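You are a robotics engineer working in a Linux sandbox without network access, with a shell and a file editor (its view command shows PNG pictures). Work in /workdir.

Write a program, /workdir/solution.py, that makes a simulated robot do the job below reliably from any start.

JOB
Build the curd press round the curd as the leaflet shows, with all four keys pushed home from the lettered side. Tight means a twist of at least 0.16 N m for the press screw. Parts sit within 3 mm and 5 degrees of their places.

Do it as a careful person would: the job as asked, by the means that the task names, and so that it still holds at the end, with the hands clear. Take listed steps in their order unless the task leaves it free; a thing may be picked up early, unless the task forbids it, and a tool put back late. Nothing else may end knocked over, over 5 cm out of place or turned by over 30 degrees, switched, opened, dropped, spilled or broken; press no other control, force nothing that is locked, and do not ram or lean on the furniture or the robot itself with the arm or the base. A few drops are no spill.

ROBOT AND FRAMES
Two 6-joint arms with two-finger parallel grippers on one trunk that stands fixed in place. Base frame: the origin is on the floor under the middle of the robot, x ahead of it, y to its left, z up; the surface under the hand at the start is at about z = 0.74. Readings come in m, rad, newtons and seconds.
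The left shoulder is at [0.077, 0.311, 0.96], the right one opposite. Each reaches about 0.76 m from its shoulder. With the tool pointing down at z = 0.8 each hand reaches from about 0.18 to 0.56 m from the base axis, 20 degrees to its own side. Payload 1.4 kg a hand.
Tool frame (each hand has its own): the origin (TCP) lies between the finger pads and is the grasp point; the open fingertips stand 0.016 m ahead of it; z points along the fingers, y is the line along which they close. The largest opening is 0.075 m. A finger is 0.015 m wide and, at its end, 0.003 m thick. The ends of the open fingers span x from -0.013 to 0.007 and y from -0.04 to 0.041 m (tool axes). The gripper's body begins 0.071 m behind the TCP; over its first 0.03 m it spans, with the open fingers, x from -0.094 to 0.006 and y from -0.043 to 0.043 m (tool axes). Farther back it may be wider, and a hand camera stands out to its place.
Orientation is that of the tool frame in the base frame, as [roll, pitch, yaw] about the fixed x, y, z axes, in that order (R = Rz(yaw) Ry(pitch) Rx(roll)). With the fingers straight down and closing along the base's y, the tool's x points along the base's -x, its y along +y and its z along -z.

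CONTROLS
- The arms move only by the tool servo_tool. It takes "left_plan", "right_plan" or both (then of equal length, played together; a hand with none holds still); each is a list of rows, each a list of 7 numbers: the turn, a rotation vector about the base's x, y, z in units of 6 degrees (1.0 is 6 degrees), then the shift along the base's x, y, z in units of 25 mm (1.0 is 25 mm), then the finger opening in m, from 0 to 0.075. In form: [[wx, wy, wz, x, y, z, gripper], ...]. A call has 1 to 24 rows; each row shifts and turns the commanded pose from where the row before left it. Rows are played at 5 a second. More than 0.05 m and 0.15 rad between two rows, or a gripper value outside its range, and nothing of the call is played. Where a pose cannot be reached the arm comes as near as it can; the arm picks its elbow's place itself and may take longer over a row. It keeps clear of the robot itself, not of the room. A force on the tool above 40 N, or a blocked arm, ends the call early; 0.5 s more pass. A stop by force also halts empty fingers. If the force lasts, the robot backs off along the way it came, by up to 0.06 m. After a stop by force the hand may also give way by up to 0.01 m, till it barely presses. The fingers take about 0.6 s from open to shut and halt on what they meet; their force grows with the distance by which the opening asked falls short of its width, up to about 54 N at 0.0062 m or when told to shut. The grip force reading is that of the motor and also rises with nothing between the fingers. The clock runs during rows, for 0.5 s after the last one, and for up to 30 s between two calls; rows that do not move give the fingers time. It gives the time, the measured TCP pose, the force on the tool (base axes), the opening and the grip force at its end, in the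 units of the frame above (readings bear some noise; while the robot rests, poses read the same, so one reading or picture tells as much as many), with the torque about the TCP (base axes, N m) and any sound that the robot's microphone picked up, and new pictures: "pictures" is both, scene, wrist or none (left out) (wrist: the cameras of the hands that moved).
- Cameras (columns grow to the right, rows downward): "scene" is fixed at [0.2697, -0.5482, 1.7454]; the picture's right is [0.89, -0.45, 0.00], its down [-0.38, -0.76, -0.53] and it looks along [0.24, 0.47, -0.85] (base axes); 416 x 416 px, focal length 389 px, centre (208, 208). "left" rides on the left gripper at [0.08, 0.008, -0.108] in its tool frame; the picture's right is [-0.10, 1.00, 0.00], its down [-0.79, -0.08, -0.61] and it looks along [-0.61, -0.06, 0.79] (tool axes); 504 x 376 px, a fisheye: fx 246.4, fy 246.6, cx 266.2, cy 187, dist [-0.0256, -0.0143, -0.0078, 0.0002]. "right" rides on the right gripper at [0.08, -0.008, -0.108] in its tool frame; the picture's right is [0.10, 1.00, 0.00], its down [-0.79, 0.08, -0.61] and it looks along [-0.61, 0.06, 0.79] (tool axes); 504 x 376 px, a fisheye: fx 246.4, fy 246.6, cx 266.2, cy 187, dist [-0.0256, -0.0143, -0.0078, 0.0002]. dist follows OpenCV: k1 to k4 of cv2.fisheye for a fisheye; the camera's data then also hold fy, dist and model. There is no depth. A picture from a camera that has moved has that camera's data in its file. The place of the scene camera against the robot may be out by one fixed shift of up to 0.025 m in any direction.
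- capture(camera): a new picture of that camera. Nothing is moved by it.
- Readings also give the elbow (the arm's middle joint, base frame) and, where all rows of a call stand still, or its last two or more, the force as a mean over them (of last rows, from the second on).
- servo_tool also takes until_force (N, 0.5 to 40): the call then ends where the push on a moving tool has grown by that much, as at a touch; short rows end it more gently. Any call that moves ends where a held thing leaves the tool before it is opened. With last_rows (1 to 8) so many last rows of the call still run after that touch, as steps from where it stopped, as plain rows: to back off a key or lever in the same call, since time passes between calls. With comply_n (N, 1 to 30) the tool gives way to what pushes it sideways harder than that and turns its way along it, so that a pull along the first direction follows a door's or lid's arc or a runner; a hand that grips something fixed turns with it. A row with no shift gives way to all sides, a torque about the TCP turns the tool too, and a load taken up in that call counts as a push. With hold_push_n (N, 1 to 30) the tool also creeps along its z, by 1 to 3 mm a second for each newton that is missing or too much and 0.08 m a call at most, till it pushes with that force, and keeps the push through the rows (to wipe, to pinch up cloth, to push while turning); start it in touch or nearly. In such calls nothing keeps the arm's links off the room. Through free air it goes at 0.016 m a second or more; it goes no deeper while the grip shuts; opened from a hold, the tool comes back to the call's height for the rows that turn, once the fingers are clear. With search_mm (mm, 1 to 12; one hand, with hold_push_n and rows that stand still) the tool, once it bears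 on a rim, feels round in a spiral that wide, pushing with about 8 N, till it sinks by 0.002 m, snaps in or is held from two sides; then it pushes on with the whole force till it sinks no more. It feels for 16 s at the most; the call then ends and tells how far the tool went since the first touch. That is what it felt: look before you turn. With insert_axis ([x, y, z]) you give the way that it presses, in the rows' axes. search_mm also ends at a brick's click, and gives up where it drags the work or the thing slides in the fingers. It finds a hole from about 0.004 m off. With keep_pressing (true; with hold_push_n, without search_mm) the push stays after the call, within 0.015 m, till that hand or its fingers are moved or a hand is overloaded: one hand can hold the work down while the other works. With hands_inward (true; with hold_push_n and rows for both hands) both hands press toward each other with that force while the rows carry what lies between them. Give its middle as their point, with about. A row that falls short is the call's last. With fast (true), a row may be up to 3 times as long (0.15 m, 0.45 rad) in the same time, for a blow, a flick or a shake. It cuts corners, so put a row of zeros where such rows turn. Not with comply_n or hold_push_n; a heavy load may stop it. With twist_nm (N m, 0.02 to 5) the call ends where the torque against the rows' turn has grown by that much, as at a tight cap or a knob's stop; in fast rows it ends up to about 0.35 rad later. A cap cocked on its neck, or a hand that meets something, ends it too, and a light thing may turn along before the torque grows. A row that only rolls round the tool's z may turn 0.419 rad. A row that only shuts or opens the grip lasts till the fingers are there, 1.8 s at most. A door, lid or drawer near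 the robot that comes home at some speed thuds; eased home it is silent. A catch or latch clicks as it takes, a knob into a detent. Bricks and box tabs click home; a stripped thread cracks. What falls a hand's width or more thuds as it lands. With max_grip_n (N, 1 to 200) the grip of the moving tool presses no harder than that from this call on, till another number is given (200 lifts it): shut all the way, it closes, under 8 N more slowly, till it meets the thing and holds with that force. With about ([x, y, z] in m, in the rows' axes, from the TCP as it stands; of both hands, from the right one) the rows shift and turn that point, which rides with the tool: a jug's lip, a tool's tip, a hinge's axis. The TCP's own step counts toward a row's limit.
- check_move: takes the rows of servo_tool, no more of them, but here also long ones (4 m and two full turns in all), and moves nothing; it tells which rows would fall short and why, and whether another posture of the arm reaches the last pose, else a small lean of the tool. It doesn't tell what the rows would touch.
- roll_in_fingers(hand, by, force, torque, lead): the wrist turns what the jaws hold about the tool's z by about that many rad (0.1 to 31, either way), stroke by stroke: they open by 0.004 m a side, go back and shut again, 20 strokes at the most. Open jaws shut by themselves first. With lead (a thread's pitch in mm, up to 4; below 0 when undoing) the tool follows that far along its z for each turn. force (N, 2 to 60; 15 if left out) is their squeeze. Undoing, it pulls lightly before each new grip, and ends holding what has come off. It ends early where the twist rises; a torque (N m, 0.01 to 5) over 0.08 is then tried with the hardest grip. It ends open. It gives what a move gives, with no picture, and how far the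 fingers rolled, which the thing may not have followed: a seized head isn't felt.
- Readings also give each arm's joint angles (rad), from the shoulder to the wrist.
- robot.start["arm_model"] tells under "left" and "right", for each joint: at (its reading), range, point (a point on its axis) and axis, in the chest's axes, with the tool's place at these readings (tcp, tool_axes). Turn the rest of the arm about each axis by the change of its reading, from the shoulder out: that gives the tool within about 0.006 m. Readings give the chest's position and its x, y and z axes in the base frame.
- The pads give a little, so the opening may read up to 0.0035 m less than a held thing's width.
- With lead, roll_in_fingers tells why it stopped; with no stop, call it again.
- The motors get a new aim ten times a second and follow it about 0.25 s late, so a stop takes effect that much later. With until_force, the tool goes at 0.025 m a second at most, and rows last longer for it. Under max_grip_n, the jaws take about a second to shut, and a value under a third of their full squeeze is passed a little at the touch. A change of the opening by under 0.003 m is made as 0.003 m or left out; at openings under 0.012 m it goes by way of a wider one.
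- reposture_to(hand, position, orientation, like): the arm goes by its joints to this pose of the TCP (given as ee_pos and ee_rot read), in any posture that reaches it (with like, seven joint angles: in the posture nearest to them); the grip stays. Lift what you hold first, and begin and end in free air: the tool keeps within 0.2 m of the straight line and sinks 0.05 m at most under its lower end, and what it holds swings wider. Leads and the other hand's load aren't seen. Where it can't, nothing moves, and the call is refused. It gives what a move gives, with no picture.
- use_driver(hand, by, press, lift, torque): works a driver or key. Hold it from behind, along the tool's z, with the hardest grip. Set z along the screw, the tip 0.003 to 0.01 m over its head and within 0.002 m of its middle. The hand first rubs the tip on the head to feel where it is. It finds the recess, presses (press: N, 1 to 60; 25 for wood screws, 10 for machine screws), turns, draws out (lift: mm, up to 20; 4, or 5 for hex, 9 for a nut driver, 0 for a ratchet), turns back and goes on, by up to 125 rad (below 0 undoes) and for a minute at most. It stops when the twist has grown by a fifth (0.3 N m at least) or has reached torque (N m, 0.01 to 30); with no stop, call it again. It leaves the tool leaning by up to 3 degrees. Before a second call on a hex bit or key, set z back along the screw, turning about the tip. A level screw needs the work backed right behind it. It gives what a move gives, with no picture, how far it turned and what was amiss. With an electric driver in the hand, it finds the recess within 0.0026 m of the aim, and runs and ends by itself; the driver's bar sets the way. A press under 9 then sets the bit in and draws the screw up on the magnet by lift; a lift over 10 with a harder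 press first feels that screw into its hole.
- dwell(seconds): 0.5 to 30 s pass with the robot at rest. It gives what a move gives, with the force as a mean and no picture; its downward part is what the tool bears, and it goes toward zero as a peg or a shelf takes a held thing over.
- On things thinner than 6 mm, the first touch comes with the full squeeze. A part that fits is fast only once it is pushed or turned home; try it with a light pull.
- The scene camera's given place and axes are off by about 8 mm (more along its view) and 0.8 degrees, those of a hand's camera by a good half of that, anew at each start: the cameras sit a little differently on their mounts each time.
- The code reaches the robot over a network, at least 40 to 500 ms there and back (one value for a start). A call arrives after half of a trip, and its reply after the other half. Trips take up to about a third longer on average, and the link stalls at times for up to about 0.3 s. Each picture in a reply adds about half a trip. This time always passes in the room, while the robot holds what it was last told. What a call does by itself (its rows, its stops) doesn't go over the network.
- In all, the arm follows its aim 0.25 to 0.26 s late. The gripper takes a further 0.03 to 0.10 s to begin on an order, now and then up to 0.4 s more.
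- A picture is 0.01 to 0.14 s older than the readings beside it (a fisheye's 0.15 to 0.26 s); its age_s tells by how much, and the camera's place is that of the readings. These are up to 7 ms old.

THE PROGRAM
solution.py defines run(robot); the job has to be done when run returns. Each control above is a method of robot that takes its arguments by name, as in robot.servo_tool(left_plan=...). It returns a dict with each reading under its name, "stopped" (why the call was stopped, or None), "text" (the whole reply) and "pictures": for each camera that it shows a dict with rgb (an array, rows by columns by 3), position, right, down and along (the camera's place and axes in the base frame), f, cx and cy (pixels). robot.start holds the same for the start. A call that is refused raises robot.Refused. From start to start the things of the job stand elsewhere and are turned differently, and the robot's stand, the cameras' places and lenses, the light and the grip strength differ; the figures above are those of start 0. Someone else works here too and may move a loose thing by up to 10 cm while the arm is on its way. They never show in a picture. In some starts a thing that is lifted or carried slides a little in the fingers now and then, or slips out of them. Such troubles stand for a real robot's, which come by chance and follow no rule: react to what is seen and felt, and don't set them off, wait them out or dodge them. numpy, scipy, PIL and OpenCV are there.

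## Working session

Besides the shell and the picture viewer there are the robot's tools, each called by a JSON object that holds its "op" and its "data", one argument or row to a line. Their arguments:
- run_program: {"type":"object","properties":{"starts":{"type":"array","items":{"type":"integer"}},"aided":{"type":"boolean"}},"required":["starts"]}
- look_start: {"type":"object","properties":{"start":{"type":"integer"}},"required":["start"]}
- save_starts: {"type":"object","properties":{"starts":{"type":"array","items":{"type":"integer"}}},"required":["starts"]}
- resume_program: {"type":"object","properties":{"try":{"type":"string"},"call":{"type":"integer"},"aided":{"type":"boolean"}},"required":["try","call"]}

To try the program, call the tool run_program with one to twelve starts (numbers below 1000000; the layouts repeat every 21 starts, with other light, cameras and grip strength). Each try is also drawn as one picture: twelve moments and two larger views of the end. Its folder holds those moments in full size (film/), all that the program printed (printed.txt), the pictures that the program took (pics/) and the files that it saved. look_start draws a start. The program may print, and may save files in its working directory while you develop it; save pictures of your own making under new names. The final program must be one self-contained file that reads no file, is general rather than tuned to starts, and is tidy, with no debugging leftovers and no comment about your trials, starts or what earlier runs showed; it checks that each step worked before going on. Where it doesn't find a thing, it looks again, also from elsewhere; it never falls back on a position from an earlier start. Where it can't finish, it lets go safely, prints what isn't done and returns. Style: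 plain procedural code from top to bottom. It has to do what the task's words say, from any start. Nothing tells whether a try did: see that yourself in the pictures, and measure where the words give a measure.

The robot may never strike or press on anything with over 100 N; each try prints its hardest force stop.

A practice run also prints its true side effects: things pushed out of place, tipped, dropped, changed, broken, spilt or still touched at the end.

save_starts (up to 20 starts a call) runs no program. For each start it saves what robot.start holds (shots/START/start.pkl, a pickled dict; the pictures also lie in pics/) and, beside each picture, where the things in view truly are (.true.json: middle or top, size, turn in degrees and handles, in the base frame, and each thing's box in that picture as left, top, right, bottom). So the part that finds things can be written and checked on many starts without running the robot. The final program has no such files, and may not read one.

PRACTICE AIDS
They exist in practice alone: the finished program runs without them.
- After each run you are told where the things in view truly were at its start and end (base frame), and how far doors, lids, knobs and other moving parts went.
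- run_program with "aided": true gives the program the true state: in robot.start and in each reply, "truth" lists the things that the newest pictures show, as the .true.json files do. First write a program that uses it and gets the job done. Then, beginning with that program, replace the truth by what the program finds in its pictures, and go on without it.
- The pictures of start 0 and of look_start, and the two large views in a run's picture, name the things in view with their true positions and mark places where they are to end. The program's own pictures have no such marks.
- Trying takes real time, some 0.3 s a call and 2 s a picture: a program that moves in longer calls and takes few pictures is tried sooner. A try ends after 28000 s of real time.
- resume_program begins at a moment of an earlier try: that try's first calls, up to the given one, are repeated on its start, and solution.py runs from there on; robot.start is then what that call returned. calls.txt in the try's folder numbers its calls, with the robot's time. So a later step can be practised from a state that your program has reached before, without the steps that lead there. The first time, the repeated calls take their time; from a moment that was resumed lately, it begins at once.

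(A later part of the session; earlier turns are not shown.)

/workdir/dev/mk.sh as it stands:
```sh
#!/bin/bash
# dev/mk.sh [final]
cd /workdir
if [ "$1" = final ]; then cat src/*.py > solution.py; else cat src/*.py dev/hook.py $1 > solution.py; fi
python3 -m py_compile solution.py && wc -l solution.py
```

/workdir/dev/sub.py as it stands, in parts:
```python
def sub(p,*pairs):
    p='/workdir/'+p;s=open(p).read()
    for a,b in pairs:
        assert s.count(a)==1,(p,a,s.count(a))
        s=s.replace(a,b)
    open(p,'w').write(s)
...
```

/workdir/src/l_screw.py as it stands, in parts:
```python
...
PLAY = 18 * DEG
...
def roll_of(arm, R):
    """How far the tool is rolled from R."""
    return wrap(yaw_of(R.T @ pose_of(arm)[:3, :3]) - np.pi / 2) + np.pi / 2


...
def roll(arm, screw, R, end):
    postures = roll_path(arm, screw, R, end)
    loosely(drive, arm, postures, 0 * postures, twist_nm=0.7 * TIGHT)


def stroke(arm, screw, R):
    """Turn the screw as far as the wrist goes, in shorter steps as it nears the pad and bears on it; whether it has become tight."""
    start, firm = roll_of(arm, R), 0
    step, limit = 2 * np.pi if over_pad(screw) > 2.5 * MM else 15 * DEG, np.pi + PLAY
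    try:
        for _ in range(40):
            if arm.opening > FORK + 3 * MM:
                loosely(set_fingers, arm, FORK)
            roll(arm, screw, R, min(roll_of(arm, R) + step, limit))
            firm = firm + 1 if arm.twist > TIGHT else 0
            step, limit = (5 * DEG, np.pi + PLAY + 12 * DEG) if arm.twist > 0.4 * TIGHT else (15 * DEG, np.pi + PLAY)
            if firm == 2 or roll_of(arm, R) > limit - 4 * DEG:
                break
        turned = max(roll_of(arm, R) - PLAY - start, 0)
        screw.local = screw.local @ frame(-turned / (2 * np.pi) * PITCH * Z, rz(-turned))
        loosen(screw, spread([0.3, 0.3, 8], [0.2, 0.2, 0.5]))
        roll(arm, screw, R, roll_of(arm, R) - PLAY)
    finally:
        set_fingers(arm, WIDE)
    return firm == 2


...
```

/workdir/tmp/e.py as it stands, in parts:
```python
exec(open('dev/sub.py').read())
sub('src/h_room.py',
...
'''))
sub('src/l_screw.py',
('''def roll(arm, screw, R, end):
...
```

```bash
cd /workdir; for s in 4 27 35 45 52 53 54 55 57 58 59; do echo "== $s"; grep " roll " runs/027_start$s/log.txt | tail -4 | cut -c13-120; done; grep -E "   truth| roll " runs/020_start4/log.txt | grep -B8 -A12 -m1 "truth" | sed -E "s/.*truth.*beam', \[[^]]*\], ([-0-9.]+)\).*screw', \[([^]]*)\], ([-0-9.]+)\).*/        beam \1 screw \2 \3/" | cut -c1-120
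```

```text
== 4
roll 93 98 96.0 w 20.2 g 10.5 ft [0.0, 0.09, 0.32] [1.1, 0.0, 0.8] h 0.6
roll 96 101 97.6 w 20.5 g 17.0 ft [-0.02, 0.1, 0.49] [1.6, -0.7, 1.8] h 0.6
roll 98 103 98.2 w 20.8 g 18.5 ft [-0.01, 0.07, 0.65] [2.5, -2.4, 2.6] h 0.6
roll 98 80 80.3 w 17.3 g 0.0 ft [0.03, 0.01, 0.01] [-0.9, 0.0, 0.1] h 0.2
== 27
roll 125 130 127.1 w 19.9 g 17.1 ft [-0.17, 0.04, 0.43] [2.8, 2.4, 1.9] h 1.2
roll 127 132 127.9 w 20.2 g 18.5 ft [-0.16, 0.05, 0.61] [3.9, 2.3, 1.4] h 1.2
roll 128 133 128.6 w 20.4 g 19.5 ft [-0.18, 0.03, 0.67] [1.9, 1.9, 0.7] h 1.2
roll 129 111 112.0 w 16.9 g 0.0 ft [-0.02, 0.02, -0.03] [0.8, 0.1, 1.5] h 0.7
== 35
roll 166 171 168.4 w 20.5 g 15.1 ft [-0.15, -0.13, 0.43] [-3.9, -3.0, -2.3] h 1.3
roll 168 173 169.8 w 20.8 g 18.4 ft [-0.16, -0.16, 0.51] [0.5, 0.1, 1.4] h 1.3
roll 170 175 170.8 w 21.1 g 20.6 ft [-0.28, -0.11, 0.56] [2.1, 1.3, 2.3] h 1.3
roll 171 153 152.6 w 17.8 g 0.1 ft [0.0, -0.07, -0.02] [-3.8, -2.3, -1.6] h 0.5
== 45
roll 102 107 103.8 w 19.4 g 15.3 ft [0.02, 0.13, 0.42] [3.1, -1.1, 0.4] h 0.4
roll 104 109 104.8 w 20.0 g 16.6 ft [-0.04, 0.05, 0.55] [-3.7, 2.9, -1.2] h 0.4
roll 105 110 105.5 w 20.2 g 18.5 ft [-0.07, -0.11, 0.65] [-11.2, 7.5, 0.2] h 0.4
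roll 105 87 88.7 w 16.9 g 0.0 ft [-0.02, 0.01, 0.01] [-0.1, -0.2, -0.1] h -0.1
== 52
roll 83 88 84.9 w 19.8 g 13.5 ft [-0.11, 0.01, 0.41] [-2.8, -1.8, 0.5] h 0.3
roll 85 90 86.0 w 20.1 g 23.0 ft [-0.16, -0.01, 0.55] [-1.5, -0.4, 0.0] h 0.3
roll 86 91 86.0 w 20.1 g 22.9 ft [-0.2, 0.0, 0.66] [1.6, 2.2, 2.5] h 0.3
roll 86 68 68.3 w 18.3 g 0.0 ft [0.03, 0.01, 0.02] [-1.3, -1.5, -0.4] h -0.1
== 53
roll 131 136 133.8 w 19.8 g 11.9 ft [-0.15, 0.03, 0.38] [0.7, -0.3, 1.5] h 0.7
roll 134 139 135.5 w 20.3 g 15.1 ft [-0.05, -0.06, 0.54] [-4.3, -4.9, -4.1] h 0.7
roll 135 140 136.6 w 20.5 g 16.3 ft [-0.11, -0.04, 0.57] [3.5, 2.2, 2.3] h 0.7
roll 137 119 118.6 w 17.5 g 0.1 ft [-0.05, 0.0, 0.0] [1.4, 1.4, 1.0] h 0.1
== 54
roll 95 100 97.0 w 19.7 g 15.9 ft [0.0, 0.18, 0.44] [1.3, -0.7, 1.9] h 0.6
roll 97 102 97.8 w 19.9 g 18.4 ft [0.05, 0.12, 0.6] [-0.7, 0.1, 1.2] h 0.6
roll 98 103 98.4 w 20.2 g 19.1 ft [0.06, 0.14, 0.66] [-1.4, -0.3, 0.9] h 0.6
roll 98 80 80.7 w 16.8 g 0.3 ft [0.02, -0.02, 0.02] [-1.5, 0.4, 0.4] h 0.1
== 55
roll 35 40 36.6 w 20.2 g 15.9 ft [-0.26, 0.1, 0.4] [-2.2, -2.0, 0.0] h 0.5
roll 37 42 37.7 w 20.5 g 22.8 ft [-0.33, -0.05, 0.51] [-1.4, -0.9, 0.3] h 0.5
roll 38 43 37.9 w 20.5 g 23.0 ft [-0.32, -0.02, 0.67] [-2.9, -3.0, -0.5] h 0.5
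roll 38 20 21.3 w 15.7 g 49.4 ft [-0.12, 0.47, -0.03] [0.2, -0.2, -0.4] h 0.5
== 57
roll 138 143 140.7 w 19.2 g 14.5 ft [-0.08, 0.11, 0.44] [-4.7, 4.7, -0.5] h 0.5
roll 141 146 142.1 w 19.8 g 16.5 ft [0.0, 0.17, 0.54] [3.5, -3.1, 1.9] h 0.5
roll 142 147 143.2 w 20.2 g 18.3 ft [-0.01, 0.16, 0.67] [3.1, -3.2, 2.2] h 0.5
roll 143 125 127.0 w 16.5 g 0.1 ft [0.05, 0.02, 0.0] [1.2, -1.0, 0.8] h -0.2
== 58
roll 144 149 146.4 w 19.6 g 12.2 ft [0.07, 0.23, 0.42] [9.6, -9.9, 4.5] h 0.7
roll 146 151 148.5 w 20.0 g 13.4 ft [-0.01, 0.19, 0.46] [0.3, -1.9, 3.6] h 0.7
roll 149 154 150.1 w 20.4 g 16.6 ft [-0.03, 0.2, 0.52] [1.7, -2.6, 2.9] h 0.7
roll 150 132 135.6 w 17.6 g 0.2 ft [-0.01, -0.02, 0.02] [2.4, -2.6, 0.7] h -0.0
== 59
roll 86 91 89.0 w 19.8 g 11.8 ft [-0.17, 0.06, 0.32] [2.8, 2.8, 2.4] h 0.4
roll 89 94 90.6 w 20.3 g 18.2 ft [-0.12, -0.04, 0.5] [-2.2, -3.5, -0.2] h 0.4
roll 91 96 90.7 w 20.3 g 19.1 ft [-0.06, -0.04, 0.64] [-7.1, -7.4, 0.0] h 0.4
roll 91 73 72.9 w 17.0 g 0.7 ft [-0.01, 0.02, 0.02] [-0.3, -0.9, -0.5] h 0.1
 703 1470.4 roll 190 198 197.6 w 17.6 g 1.3 ft [-0.08, 0.09, 0.1] [3.0, 1.7, 1.6] h 1.7
 704 1471.9 roll 198 180 179.8 w 17.6 g 0.9 ft [0.05, 0.05, -0.02] [-2.5, -1.5, -0.5] h 0.7
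 711 1489.2 roll 0 10 9.3 w 16.6 g 6.1 ft [-0.13, 0.09, 0.09] [0.1, -1.8, 0.5] h 0.6
 712 1490.5 roll 9 19 18.7 w 16.6 g 6.4 ft [-0.16, 0.05, 0.09] [3.7, 2.7, 2.1] h 0.6
 713 1491.8 roll 19 29 28.1 w 16.6 g 6.7 ft [-0.21, 0.12, 0.06] [3.6, 4.4, 2.8] h 0.6
 714 1493.1 roll 28 38 37.7 w 16.6 g 6.6 ft [-0.1, 0.02, 0.07] [-2.6, -1.9, 0.2] h 0.6
 715 1494.6 roll 38 48 47.2 w 16.6 g 6.3 ft [-0.19, 0.07, 0.03] [7.2, 8.1, 4.7] h 0.6
 716 1495.9 roll 47 57 55.9 w 16.6 g 6.9 ft [-0.06, 0.02, 0.21] [-4.7, -6.1, -1.2] h 0.6
        beam -16.0 screw 0.418, 0.0, 0.909 97.0
 718 1498.1 roll 56 66 64.5 w 17.3 g 8.7 ft [-0.12, 0.09, 0.24] [4.9, 4.4, 3.0] h 0.6
        beam -16.0 screw 0.418, 0.0, 0.909 92.0
 720 1500.2 roll 64 74 72.5 w 17.6 g 10.3 ft [-0.12, 0.06, 0.24] [-2.3, -2.5, -0.4] h 0.6
        beam -16.0 screw 0.418, 0.0, 0.909 86.0
 722 1502.6 roll 73 83 80.0 w 17.9 g 12.4 ft [-0.24, 0.15, 0.32] [7.8, 5.9, 4.3] h 0.6
        beam -16.0 screw 0.418, 0.0, 0.909 81.0
 724 1505.3 roll 80 90 87.0 w 19.5 g 8.2 ft [-0.13, -0.01, 0.38] [-1.1, -2.3, 0.8] h 0.6
        beam -16.0 screw 0.418, 0.0, 0.909 78.0
 726 1508.0 roll 87 97 92.5 w 21.4 g 23.2 ft [-0.14, -0.09, 0.66] [-2.4, -2.2, 0.2] h 0.6
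        beam -16.0 screw 0.418, 0.0, 0.909 77.0
 728 1510.2 roll 93 103 95.0 w 22.4 g 27.4 ft [-0.27, -0.05, 1.03] [-1.8, -1.6, 0.2] h 0.6
        beam -17.0 screw 0.418, 0.001, 0.909 77.0
```

```bash
cd /workdir; python3 - <<'EOF'
exec(open('dev/sub.py').read())
sub('src/l_screw.py',('''        roll(arm, screw, R, roll_of(arm, R) - PLAY)
''',''))
EOF
cat src/g_find.py src/c_parts.py
```

```text
# ---------------------------------------------------------------- finding things

# Each colour in log(red / green), log(green / blue) and log brightness: its mean, its scatter, and how the first two go with the third.
COLOURS = {
    "pale": ((0.15, 0.32, 5.11), (0.045, 0.07, 0.28), (-0.22, -0.35)),
    "oak": ((0.32, 0.56, 4.69), (0.065, 0.11, 0.45), (-0.26, -0.24)),
    "walnut": ((0.45, 0.45, 4.13), (0.11, 0.12, 0.5), (-0.14, -0.09)),
    "white": ((0.05, 0.12, 5.25), (0.04, 0.05, 0.26), (-0.1, -0.26)),
    "red": ((0.82, 0.29, 4.31), (0.16, 0.11, 0.4), (-0.22, -0.18)),
    "blue": ((-0.2, -0.16, 4.62), (0.14, 0.11, 0.4), (-0.06, 0.05)),
    "brass": ((0.3, 1.1, 4.52), (0.09, 0.22, 0.4), (-0.29, -0.42)),
    "black": ((0.09, 0.13, 3.9), (0.07, 0.09, 0.45), (0.0, -0.05)),
    "green": ((-0.21, 0.18, 5.02), (0.07, 0.06, 0.4), (0.15, -0.15))}
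PASSES_FOR = {"pale": {"oak": 0.4, "white": 0.8}, "oak": {"pale": 0.5, "walnut": 0.4}, "walnut": {"oak": 0.25, "red": 0.2}, "white": {"pale": 0.1}}


def likeness(rgb, colour):
    """How much pixels look like a colour, from 0 to 1."""
    logs = np.log(np.asarray(rgb, np.float32) + 12)
    a, b, bright = logs[..., 0] - logs[..., 1], logs[..., 1] - logs[..., 2], logs.mean(-1)
    odds = {}
    for name, (mean, scatter, slope) in COLOURS.items():
        c = bright - mean[2]
        square = ((a - mean[0] - slope[0] * c) / scatter[0]) ** 2 + ((b - mean[1] - slope[1] * c) / scatter[1]) ** 2 + (c / scatter[2]) ** 2
        odds[name] = (1 + square / 12) ** -7.5 / float(np.prod(scatter)) ** 0.5
    return sum(odds[name] * share for name, share in {colour: 1.0, **PASSES_FOR.get(colour, {})}.items()) / sum(odds.values())


def colour_match(view, thing, T):
    """How well the colour of a thing shows on its visible faces."""
    skin = thinned(thing.form.skin, 400)
    if thing in job.trays:
        rim = thing.kind.form.points[thing.kind.form.points[:, 2] > -0.1 * MM]
        inner, outer = (pixels(view, carry(inv(view.pose) @ T, rim * scale)) for scale in (0.95, 1.09))
        both = is_clear(view, inner) & is_clear(view, outer)
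        return float(np.mean(likeness(sample(view.rgb, inner), "pale") * likeness(sample(view.rgb, outer), "green") * both) / max(both.mean(), 0.1))
    skin = skin[skin[:, 2] > 46 * MM] if thing.form is SCREW else skin
    for form, place in [(thing.form, T)] + in_the_way(thing, view):
        skin = skin[~hidden_by(form.boxes, carry(inv(place), view.pose[:3, 3]), carry(inv(place) @ T, skin), 0)]
    uv = pixels(view, carry(inv(view.pose) @ T, skin))
    uv = uv[is_clear(view, uv)]
    return float(likeness(sample(view.rgb, uv), thing.kind.colour).mean()) if len(uv) else 0.0


def silhouette(form, R, level):
    """Points round the outline, seen from above, of what reaches up to level, from the shape's middle; and their outward directions."""
    area = np.zeros((1000, 1000), np.uint8)
    boxes = (corners_of(form.boxes) - middle_of(form)) @ R.T
    for corners in boxes[boxes[..., 2].max(1) - boxes[..., 2].min() >= level * MM]:
        cv2.fillConvexPoly(area, cv2.convexHull(np.round(corners[:, :2] * 2000 + 500).astype(np.int32)), 1)
    ring = max(cv2.findContours(area, cv2.RETR_EXTERNAL, cv2.CHAIN_APPROX_NONE)[0], key=len)[:, 0]
    along = np.roll(ring, -3, 0) - np.roll(ring, 3, 0)
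    some = np.linspace(0, len(ring), 36, endpoint=False).astype(int) + len(ring) // 72
    return (ring[some] - 500) / 2000, np.arctan2(along[some, 0], -along[some, 1])


def accounted_for(view):
    """Where a picture shows the room beyond the table, or parts that are already known."""
    covered = np.zeros_like(view.clear)
    green = cv2.morphologyEx((likeness(view.rgb, "green") > 0.7).astype(np.uint8), cv2.MORPH_OPEN, np.ones((5, 5)))
    patches = [p for p in cv2.findContours(green, cv2.RETR_EXTERNAL, cv2.CHAIN_APPROX_SIMPLE)[0] if cv2.contourArea(p) > 2500]
    if patches:
        table = cv2.fillConvexPoly(covered.copy(), cv2.convexHull(np.vstack(patches)), 1)
        covered = 1 - cv2.dilate(table, np.ones((25, 25)))
    for form, T in [(thing.form, pose_of(thing)) for thing in known_things() if thing not in job.trays] + cleats():
        for box in form.boxes:
            points = carry(inv(view.pose) @ T, np.stack(np.meshgrid(*np.linspace(*box, 3).T), -1).reshape(-1, 3))
            if points[:, 2].min() > 0:
                cv2.fillConvexPoly(covered, cv2.convexHull(np.round(pixels(view, points)).astype(np.int32)), 1)
    return covered


def top_view(view, plane, cell, colour):
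    """For a grid of points on a level: how much an edge shows there in each of twelve directions, and how much a colour."""
    uv = pixels(view, carry(inv(view.pose), plane))
    clear = (cv2.erode(is_clear(view, uv).astype(np.uint8), np.ones((3, 3))) > 0) & (sample(view.taken, uv) == 0)
    rgb = sample(cv2.GaussianBlur(view.rgb, (0, 0), max(0.5, 0.3 * cell / MM)), uv).astype(np.float32)
    channels = cv2.transform(rgb, MIX)
    channels /= cv2.GaussianBlur(channels[..., 0], (0, 0), 2.0)[..., None] + 40
    du, dv = (cv2.Scharr(channels, -1, *order, scale=1 / 32) for order in ((1, 0), (0, 1)))
    cosine, sine = (du * du - dv * dv).sum(-1), (2 * du * dv).sum(-1)
    strength = np.hypot(cosine, sine) + (0.6 * EDGE_FLOOR) ** 2
    edges = [np.maximum(cosine * float(np.cos(2 * a)) + sine * float(np.sin(2 * a)), 0) / strength for a in np.arange(12) * np.pi / 12]
    return [np.where(clear, cv2.blur(edge ** 3, (3, 3)), 0.2) for edge in edges], np.where(clear, likeness(rgb, colour), 0.3)


def guesses(view, kind, R, levels, period, region, count):
    """The places within region where a top view of the picture looks most like a kind of part lying as R."""
    size = norm(kind.form.high - kind.form.low)
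    cell = float(np.clip(size / 60, 1.5 * MM, 5 * MM))
    rim = int(size / 2 / cell) + 4
    xs, ys = (np.arange(a - rim * cell, b + rim * cell, cell) for a, b in zip(*region))
    yaws = np.arange(0, period, np.clip(4 * cell / size / DEG, 3, 10)) * DEG
    merit = np.zeros((len(yaws), (len(ys) - 2 * rim) // 2, (len(xs) - 2 * rim) // 2), np.float32)

    def at(image, offset):
        j, i = rim + np.round(offset).astype(int)
        return image[i::2, j::2][:merit.shape[1], :merit.shape[2]]

    for level in levels:
        plane = np.stack(np.broadcast_arrays(xs[None], ys[:, None], (TABLE + TRAY) / 2 + level * MM), -1)
        edges, colour = top_view(view, plane, cell, kind.colour)
        points, outward = silhouette(kind.form, R, level)
        for total, yaw in zip(merit, yaws):
            for point, a in zip(points @ rz(yaw)[:2, :2].T / cell, outward + yaw):
                step = 2 * np.array([np.cos(a), np.sin(a)])
                total += at(edges[round(a / np.pi * 12) % 12], point) + 0.6 * at(colour, point - step) - 0.4 * at(colour, point + step)
    found = []
    for _ in range(count):
        k, i, j = np.unravel_index(merit.argmax(), merit.shape)
        point = plane[rim + 2 * i, rim + 2 * j]
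        sight = point - view.pose[:3, 3]
        point = point + sight / sight[2] * (ground(point[None])[0] - (TABLE + TRAY) / 2) * (size < 0.28)
        found.append((merit[k, i, j] / len(levels), frame(point, rz(yaws[k]) @ R) @ frame(-middle_of(kind.form))))
        merit[np.abs(wrap(yaws - yaws[k], period * DEG)) < 20 * DEG, max(0, i - 2):i + 3, max(0, j - 2):j + 3] = 0
    return found


def ground(points):
    """The height of the table or tray under points."""
    height = np.full(len(points), TABLE)
    for tray in job.trays:
        if tray.local is not None:
            height[(np.abs(carry(inv(tray.local), points))[:, :2] <= tray.form.high[:2]).all(1)] = TRAY
    return height


def settled(thing, T):
    """The pose in which a thing comes to rest from T, and how closely that is known."""
    form = thing.form
    if thing in job.trays or form is BASE:
        return frame([*T[:2, 3], TABLE + 45 * MM if form is BASE else TRAY], rz(yaw_of(T))), (0.2, 0.5)
    body = np.vstack([form.points, form.skin])
    centre = -8 * MM * Y if "key" in thing.name else 44 * MM * Z if form is SCREW else middle_of(form)
    for _ in range(3):
        points = carry(T, body)
        need = ground(points) - points[:, 2]
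        arms = (points - carry(T, centre))[need > need.max() - 20 * MM]
        need = need[need > need.max() - 20 * MM]
        some = slice(None, None, max(1, len(need) // 250))
        tilt_x, tilt_y, rise = linprog([0, 0, 1], -np.column_stack([arms[:, 1], -arms[:, 0], np.ones(len(arms))])[some], -need[some],
                                       bounds=[(-0.12, 0.12)] * 2 + [(None, None)]).x
        T = shifted(pivot(carry(T, centre), [tilt_x, tilt_y, 0]) @ T, rise * Z)
        if np.hypot(tilt_x, tilt_y) < 0.01:
            break
    heights = ground(np.vstack([carry(T, body) + 3 * MM * way for way in (X, -X, Y, -Y)]))
    return T, (5, 2.5) if np.ptp(heights) > 0 or form is SCREW else (1.5, 0.7) if "key" in thing.name else (0.4, 0.5)


def pad_at_rest(T):
    """The pad is alike at both ends and all round: its top is taken to be up, or toward the robot if it lies."""
    R = FLAT if abs(T[2, 2]) > 0.7 else rz(np.arctan2(T[0, 2], -T[1, 2]) % np.pi - np.pi) @ ON_SIDE
    middle = carry(T, middle_of(PAD))
    return frame([*middle[:2], ground(middle[None])[0] + 9.3 * MM], R) @ frame(-middle_of(PAD))


def lay(thing, T, yaw_doubt=4, place_doubt=5):
    """Believe that a thing lies at rest about at T."""
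    T, (tilt_doubt, height_doubt) = settled(thing, pad_at_rest(T) if thing.form is PAD else T)
    M = lever(T[:3, 3] - carry(T, middle_of(thing.form)))
    attach(thing, None, T, M @ spread([tilt_doubt, tilt_doubt, yaw_doubt], [place_doubt, place_doubt, height_doubt]) @ M.T)


def overlaps(thing, T):
    """Whether a thing at T would share its room with another part."""
    points = carry(T, thinned(thing.form.skin, 200))
    return any(inside(carry(inv(pose_of(other)), points), other.form.boxes).mean() > 0.12
               for other in known_things() if other is not thing and other not in job.trays and other.form is not HOLDER)


def evidence(view, thing, found):
    """How well a fit bears out that the thing is there, from 0 to 1, and how much that counts."""
    whole = SimpleNamespace(**{**vars(view), "clear": np.ones_like(view.clear)})
    points, tangents, weights = outline(whole, thing.form, found.pose)
    if found.length < 25:
        return 0.0, 0.0
    share = found.length / max(found.length, weights @ drawn(view, found.pose, points, tangents)[2])
    sharpness = min(1.0, 0.3 / norm(found.pose[:3, 3] - view.pose[:3, 3]))
    return found.score * min(1.0, 0.4 + colour_match(view, thing, found.pose)) - 0.003 * found.strain, (share * sharpness) ** 2


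def verdict(marks):
    score, weight = np.array(marks).T
    return (score @ weight + 0.03) / (weight.sum() + 0.15)


def find(thing, views, region, least=0.37, count=6):
    """Search the views for a thing where it last was and within region; if it gets at least that mark, learn its pose."""
    options = [] if thing.local is None else [(np.inf, pose_of(thing), views[0])]
    parent, local, thing.local = thing.parent, thing.local, None
    for view in views:
        view.pose = pose_of(view.camera)
        view.taken = accounted_for(view)
        for rest in thing.kind.rests:
            options += [(merit, T, view) for merit, T in guesses(view, thing.kind, *rest, region, count)]
    best, tried = (0.0, None), []
    for _, T, view in sorted(options, key=lambda o: -o[0]):
        if len(tried) >= 2 * count or any(norm(gap(T, U)[3:]) < 4 * MM and norm(gap(T, U)[:3]) < 6 * DEG for U in tried):
            continue
        lay(thing, T)
        if overlaps(thing, thing.local):
            continue
        tried.append(T)
        found = sighting(view, thing)
        marks = [evidence(view, thing, found)]
        if marks[0][0] < max(0.3, best[0] - 0.1):
            continue
        lay(thing, found.pose, 1.5, 1.5)
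        marks += [evidence(other, thing, sighting(other, thing)) for other in views if other is not view]
        if verdict(marks) > best[0] and not overlaps(thing, thing.local):
            best = verdict(marks), thing.local
    thing.mark = best[0]
    if best[0] < least:
        attach(thing, parent, local, spread(2, 2))
        return False
    lay(thing, best[1], 2, 2)
    for view in views:
        observe(view, thing)
    thing.lost, thing.seat = False, None
    return True


def credible(found):
    return found.score > 0.45 and found.length > 30 and found.strain < 40


def observe(view, thing):
    """Learn from a picture where a thing is, if it shows about where it is believed to be."""
    found = sighting(view, thing)
    if credible(found):
        learn(*found.lesson)


def keep_view(arm):
    """The arm's newest picture, with its camera's pose as an unknown of its own, so that it stays of use."""
    view, here = arm.view, pose_of(arm.camera)
    view.camera = add_node(None, here, np.zeros((6, 6)))
    copy = np.eye(len(job.covariance))
    copy[view.camera.slot] = sensitivity(arm.camera, here[:3, 3])
    job.covariance = copy @ job.covariance @ copy.T
    return view


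def add_thing(name, side=0):
    job.things.append(add_node(None, None, np.zeros((6, 6)), name=name, kind=KINDS[name], form=KINDS[name].form, seat=None,
                               lost=True, confirmed=False, side=side, detours=0, misses=[], stopovers=[]))
    return job.things[-1]


def find_tray(arm, tray, views):
    """Find a tray by its outline and its racked parts together, and then each of these parts in its rack."""
    racks = [(name, frame(np.array(place) * MM, R)) for name, place, R in RACKS[arm.name]]
    tray.form = laden(tray.kind.form, [(KINDS[name].form, T) for name, T in racks])
    found = any(find(tray, [view], side_region(arm, 0.3, 0.62, 0.15, 0.5)) for view in views)
    for view in views * found:
        get_bearings(view)
        observe(view, tray)
    tray.form = tray.kind.form
    if found:
        parts = [add_thing(name, arm.side) for name, _ in racks]
        for part, (_, T) in zip(parts, racks):
            attach(part, tray, T, spread([0.6, 0.6, 0.8], [1.2, 1.2, 0.4]))
            part.lost = False
        for part, view in itertools.product(parts, views):
            observe(view, part)
    return found


def table_top(views):
    """The least and the greatest x and y at which the pictures show the table."""
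    grid = np.stack(np.meshgrid(np.arange(0.1, 0.8, 0.004), np.arange(-0.8, 0.8, 0.004), TABLE), -1)[:, :, 0]
    places = [pixels(view, carry(inv(pose_of(view.camera)), grid)) for view in views]
    green = sum((likeness(sample(view.rgb, uv), "green") > 0.7) & is_clear(view, uv) for view, uv in zip(views, places))
    bare = cv2.morphologyEx((green > 1).astype(np.uint8), cv2.MORPH_OPEN, np.ones((5, 5))) > 0
    return np.percentile(np.vstack([grid[bare], *(pose_of(tray)[:3, 3] for tray in job.trays)])[:, :2], [0.2, 99.8], axis=0)


def overhang(points):
    """For each set of points, how far it reaches beyond the table's edge."""
    return np.maximum(job.top[0] - points[..., :2], points[..., :2] - job.top[1]).max((-2, -1))


def side_region(arm, near=0.24, far=0.68, inner=0.0, outer=0.6):
    return (near, min(inner * arm.side, outer * arm.side)), (far, max(inner * arm.side, outer * arm.side))


def keyhole_signs(view, base):
    """For each keyhole that a picture could show: its side of the base, how much it shows there (-1 to 1), and how much that counts."""
    view.pose, T, signs = pose_of(view.camera), pose_of(base), []
    eye = carry(inv(T), view.pose[:3, 3])
    for end, side in itertools.product(BOTH, BOTH):
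        hole = np.array([100 * end, 65 * side, -18.7]) * MM
        patch = hole + np.array([[[x + dx, 0, dz] for dx in (-2, 0, 2) for dz in (-2, 0, 2)] for x in (0, -11, 11)]) * MM
        uv = pixels(view, carry(inv(view.pose) @ T, patch))
        size = 9 * MM * side * unit(eye - hole)[1] / norm(eye - hole) * view.focal[0]
        hidden = any(hidden_by(form.boxes, carry(inv(U), view.pose[:3, 3]), carry(inv(U) @ T, hole[None]), 4 * MM)[0] for form, U in in_the_way(base, view))
        if size > 2.5 and is_clear(view, uv).all() and not hidden:
            light = sample(view.rgb, uv).mean((1, 2)) + 3
            signs.append((side, np.clip((0.85 - light[0] / light[1:].min()) / 0.15, -1, 1), size - 2))
    return signs
def key_shape(shank):
    """A key along y, from the shoulder of its head; the tip is tapered."""
    taper = [((4 * a, shank - 5, 4 * b), (2.2 * a, shank, 2.2 * b)) for a in BOTH for b in BOTH]
    return shape([block(16, 22, -8, 8, y=-11), block(8, shank - 5, -4, 4, y=(shank - 5) / 2), block(4.4, 5, -2.2, 2.2, y=shank - 2.5)],
                 lines=taper, skip=[block(9, 4.9, -5, 5, y=shank - 5 + 2.45)], fillet=1)


def curd_shape(width):
    corners = [block(9, 9, z - 4.5, z + 4.5, 42 * a, width / 2 * b) for a in BOTH for b in BOTH for z in (0, 40)]
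    return shape([block(84, width, 0, 40)], skip=corners, fillet=4)


def square(size, z):
    return [((a * size / 2, b * size / 2, z), (-b * size / 2, a * size / 2, z)) for a in BOTH for b in BOTH]


BASE = shape([block(270, 130, -40, 0)],
             [block(26.6, 26.6, -32, 1, x=100 * s) for s in BOTH] + [block(140.6, 14.4, -12, 1, y=37.4 * s) for s in BOTH]
             + [block(89, 58, -3, 1)] + [block(9, 110, -23.2, -14.2, x=100 * s, y=-20) for s in BOTH], step=4)
PLATE = shape([block(88, 57, 0, 11)], [block(3, 70, 8, 12, x=12.1 * (i - 2.5)) for i in range(6)])
PLATE.weights[(np.abs(PLATE.points[:, :2]) < np.array([43, 28]) * MM).all(1)] *= 0.3
CURD = curd_shape(54)
SIDE_BOARD = shape([block(140, 14, 0, 74)], [block(10.8, 10, -1, 75, x=50 * s, y=7) for s in BOTH])
END_BOARD = shape([block(9.8, 70, 0, 62)], fillet=1.5)
FOLLOWER = shape([block(88, 59, 0, 10)], rounds=[(0, 0, 16, 10, 31), (0, 0, 9.3, 31, 31)])
PAD = shape([], rounds=[(0, 0, 9, 0, 19)], fillet=1.6)
UPRIGHT = shape([block(26, 26, 0, 132.5), block(18, 18, 132.5, 174), block(12, 12, 174, 178)],
                [block(9, 40, z - 4.5, z + 4.5) for z in (13, 159.5)], skip=[block(20, 20, 173.9, 177.9)])
LONG_KEY = key_shape(88)
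SHORT_KEY = key_shape(42)
BEAM = shape([block(250, 40, 0, 22)], [block(19, 19, -1, 23, x=100 * s) for s in BOTH], [(0, 0, 7.9, 22, 22)], square(22, 22), step=3)
SCREW = shape([block(56, 13.4, 46, 64)], rounds=[(0, 0, 7.1, 0, 37.5), (0, 0, 12, 37.5, 46)], fillet=2)
HOLDER = shape([], rounds=[(0, 0, 14, 0, 20), (0, 0, 7.8, 20, 20)])
TRAYS = {"left": shape([block(276.6, 291.3, -10, 0)], step=5), "right": shape([block(283, 288.6, -10, 0)], step=5)}
CLEATS = {"left": [block(26, 32, 0, 12, x, y) for x in (56.3, 111.3) for y in (65, -90.5)],
          "right": [block(6, 22, 0, 4, x, y) for x, y in ((-32, 114.6), (-32, 64.6), (-76, 14.6), (-76, -35.4))]}

FLAT = np.eye(3)
ON_SIDE = rx(90 * DEG)
ALONG_X = rz(-90 * DEG)


def kind(form, colour, *rests):
    """rests: the ways a part may lie, each as its orientation, the heights of its outlines in mm and its period in degrees."""
    return SimpleNamespace(form=form, colour=colour, rests=rests)


KINDS = {
    "left tray": kind(TRAYS["left"], "pale", (rz(-30 * DEG), [5], 60)),
    "right tray": kind(TRAYS["right"], "pale", (rz(-30 * DEG), [5], 60)),
    "base": kind(BASE, "oak", (FLAT, [40], 180)),
    "beam": kind(BEAM, "walnut", (FLAT, [21], 180)),
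    "long key": kind(LONG_KEY, "red", (FLAT, [11], 360)),
    "short key": kind(SHORT_KEY, "blue", (FLAT, [11], 360)),
    "curd": kind(CURD, "white", (FLAT, [39], 180)),
    "plate": kind(PLATE, "walnut", (FLAT, [7.9], 180)),
    "side board": kind(SIDE_BOARD, "oak", (FLAT, [73], 360)),
    "end board": kind(END_BOARD, "walnut", (FLAT, [61], 180)),
    "upright": kind(UPRIGHT, "oak", (ON_SIDE @ rz(90 * DEG), [21], 360)),
    "follower": kind(FOLLOWER, "oak", (FLAT, [9, 30], 180)),
    "holder": kind(HOLDER, "oak", (FLAT, [19], 1)),
    "screw": kind(SCREW, "black", (ON_SIDE, [11], 360), (FLAT, [62], 180)),
    "pad": kind(PAD, "brass", (FLAT, [18], 1), (ON_SIDE, [9], 180))}

# The racks and rests of the trays: what each is made for, where (mm) and how turned.
RACKS = {
    "left": [(name, (x, y, 0), R) for name, y, R in (("side board", 65, ALONG_X), ("end board", -90.5, FLAT)) for x in (56.3, 111.3)],
    "right": [("long key", (-108, y, 8), ALONG_X) for y in (114.6, 64.6)] + [("short key", (-108, y, 8), ALONG_X) for y in (14.6, -35.4)]
    + [("upright", (x, 124.4, 13), ON_SIDE @ rz(90 * DEG)) for x in (0, 52)] + [("holder", (-87.4, -98.8, 0), FLAT)]}
```

```bash
cd /workdir; cat tmp/f1.txt tmp/f2.txt; ps aux | grep fake | head
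```

```text
agent    19527  0.0  0.0   4320  2648 ?        S    05:50   0:00 grep fake
```

```bash
cd /workdir; sleep 500; cat tmp/f1.txt tmp/f2.txt
```

```text
18 [460.   0.] 324 baL1.3 plL1.3 cuL0.0 siL1.2> siL0.3 siL1.8> siL0.2 w5.0 enL1.2 enL1.7 foL0.0 paL0.8 upR1.1> upL0.1 upR0.3 loR0.3 w5.1 poke loR0.3 w5.0 poke beR1.6 w5.5 shR0.6 poke shR0.3 poke scR0.7 | 1202s 508c 256p cpu121
0 [420.   0.] 237 baL0.0 plL1.0 cuL0.0 siL0.2 siL0.4 w5.1 enL0.3 enL0.3 foL0.0 paL0.7 w5.6 upR1.4> upL0.1 upR0.4 loR0.3 w5.3 poke loR0.3 poke beR0.2 w5.4 shR1.3> shR0.5 poke shR0.2 w5.2 poke scR0.5 w5.4 | 1206s 517c 253p cpu103
2 [430. -20.] 300 baR0.7 plL1.0 cuL0.0 siL0.8 siL1.2 w5.1 enL0.4 enL1.2 foL0.0 paL1.4> paL0.8 upR1.3> upL0.1 upR0.5 loR0.3 w5.3 poke loR0.3 poke beR1.5 w5.4 shR0.5 poke shR0.2 w5.2 poke scR2.9> scR0.4 w5.4 | 1160s 501c 256p cpu202
4 [440.   0.] 300 baL0.6 plL0.6 cuL0.0 siL0.7 siL1.3 w5.2 enL0.5 enL1.2 foL0.0 paL0.8 w5.7 upR0.4 upR0.4 loR0.3 w5.3 poke loR0.3 poke beR0.8 w5.4 shR0.6 poke shR0.3 poke scR0.8 w5.3 | 1073s 458c 235p cpu81
1 [420.  -5.] 279 baL0.1 plL1.0 cuL0.0 siL0.8 siL1.3 w5.0 enL0.3 enL1.0 foL0.0 paL1.3> paL0.7 upR1.3> upL0.1 upR0.4 loR0.3 w5.3 poke loR0.3 poke beR0.2 w5.5 shR0.5 poke shR0.2 w5.2 poke scR0.6 w5.4 | 1203s 515c 253p cpu109
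3 [420.   0.] 291 baL0.6 plL0.9 cuL0.0 siL0.6 siL1.1 enL0.5 w5.0 enL0.9 w5.8 foL0.0 paL2.4> paL0.7 w5.0 upR0.4 upR0.8 loR0.3 w5.6 poke loR0.3 poke beR0.8 w5.4 shR0.6 poke shR0.2 w5.1 poke scR2.5> scR0.4 | 1158s 491c 245p cpu152
5 [420. -40.] 275 baR0.4 plL2.0> plL0.7 cuL0.0 siL0.4 siL1.1 w5.0 enL0.4 enL1.0 foL0.0 paL0.9 upR1.3> upL0.1 upR0.4 loR0.3 w5.3 poke loR0.3 poke beR2.9 w5.6 shR0.5 poke shR0.2 w5.3 poke scR0.4 w5.7 w5.6 | 1180s 510c 253p cpu115
7 [420.   0.] 227 baL0.0 plL0.9 cuL0.0 siL0.3 siL0.2 w5.1 enL0.3 enL0.3 foL0.0 paL1.0 w5.4 upR1.3> upL0.1 upR0.4 loR1.0 w5.1 poke loR1.2 poke beR0.2 w5.4 shR1.3> shR0.5 poke shR0.2 w5.2 poke scR2.3 w5.4 | 1192s 513c 253p cpu129
```

```bash
cd /workdir; pkill -f dev/fake.py; dev/mk.sh; cp -r src src_v8; wc -l solution.py; cat dev/cfg.json; python3 -m py_compile solution.py && echo ok
```

```text
2789 solution.py
2789 solution.py
{"tries":10,"states":true}
ok
```

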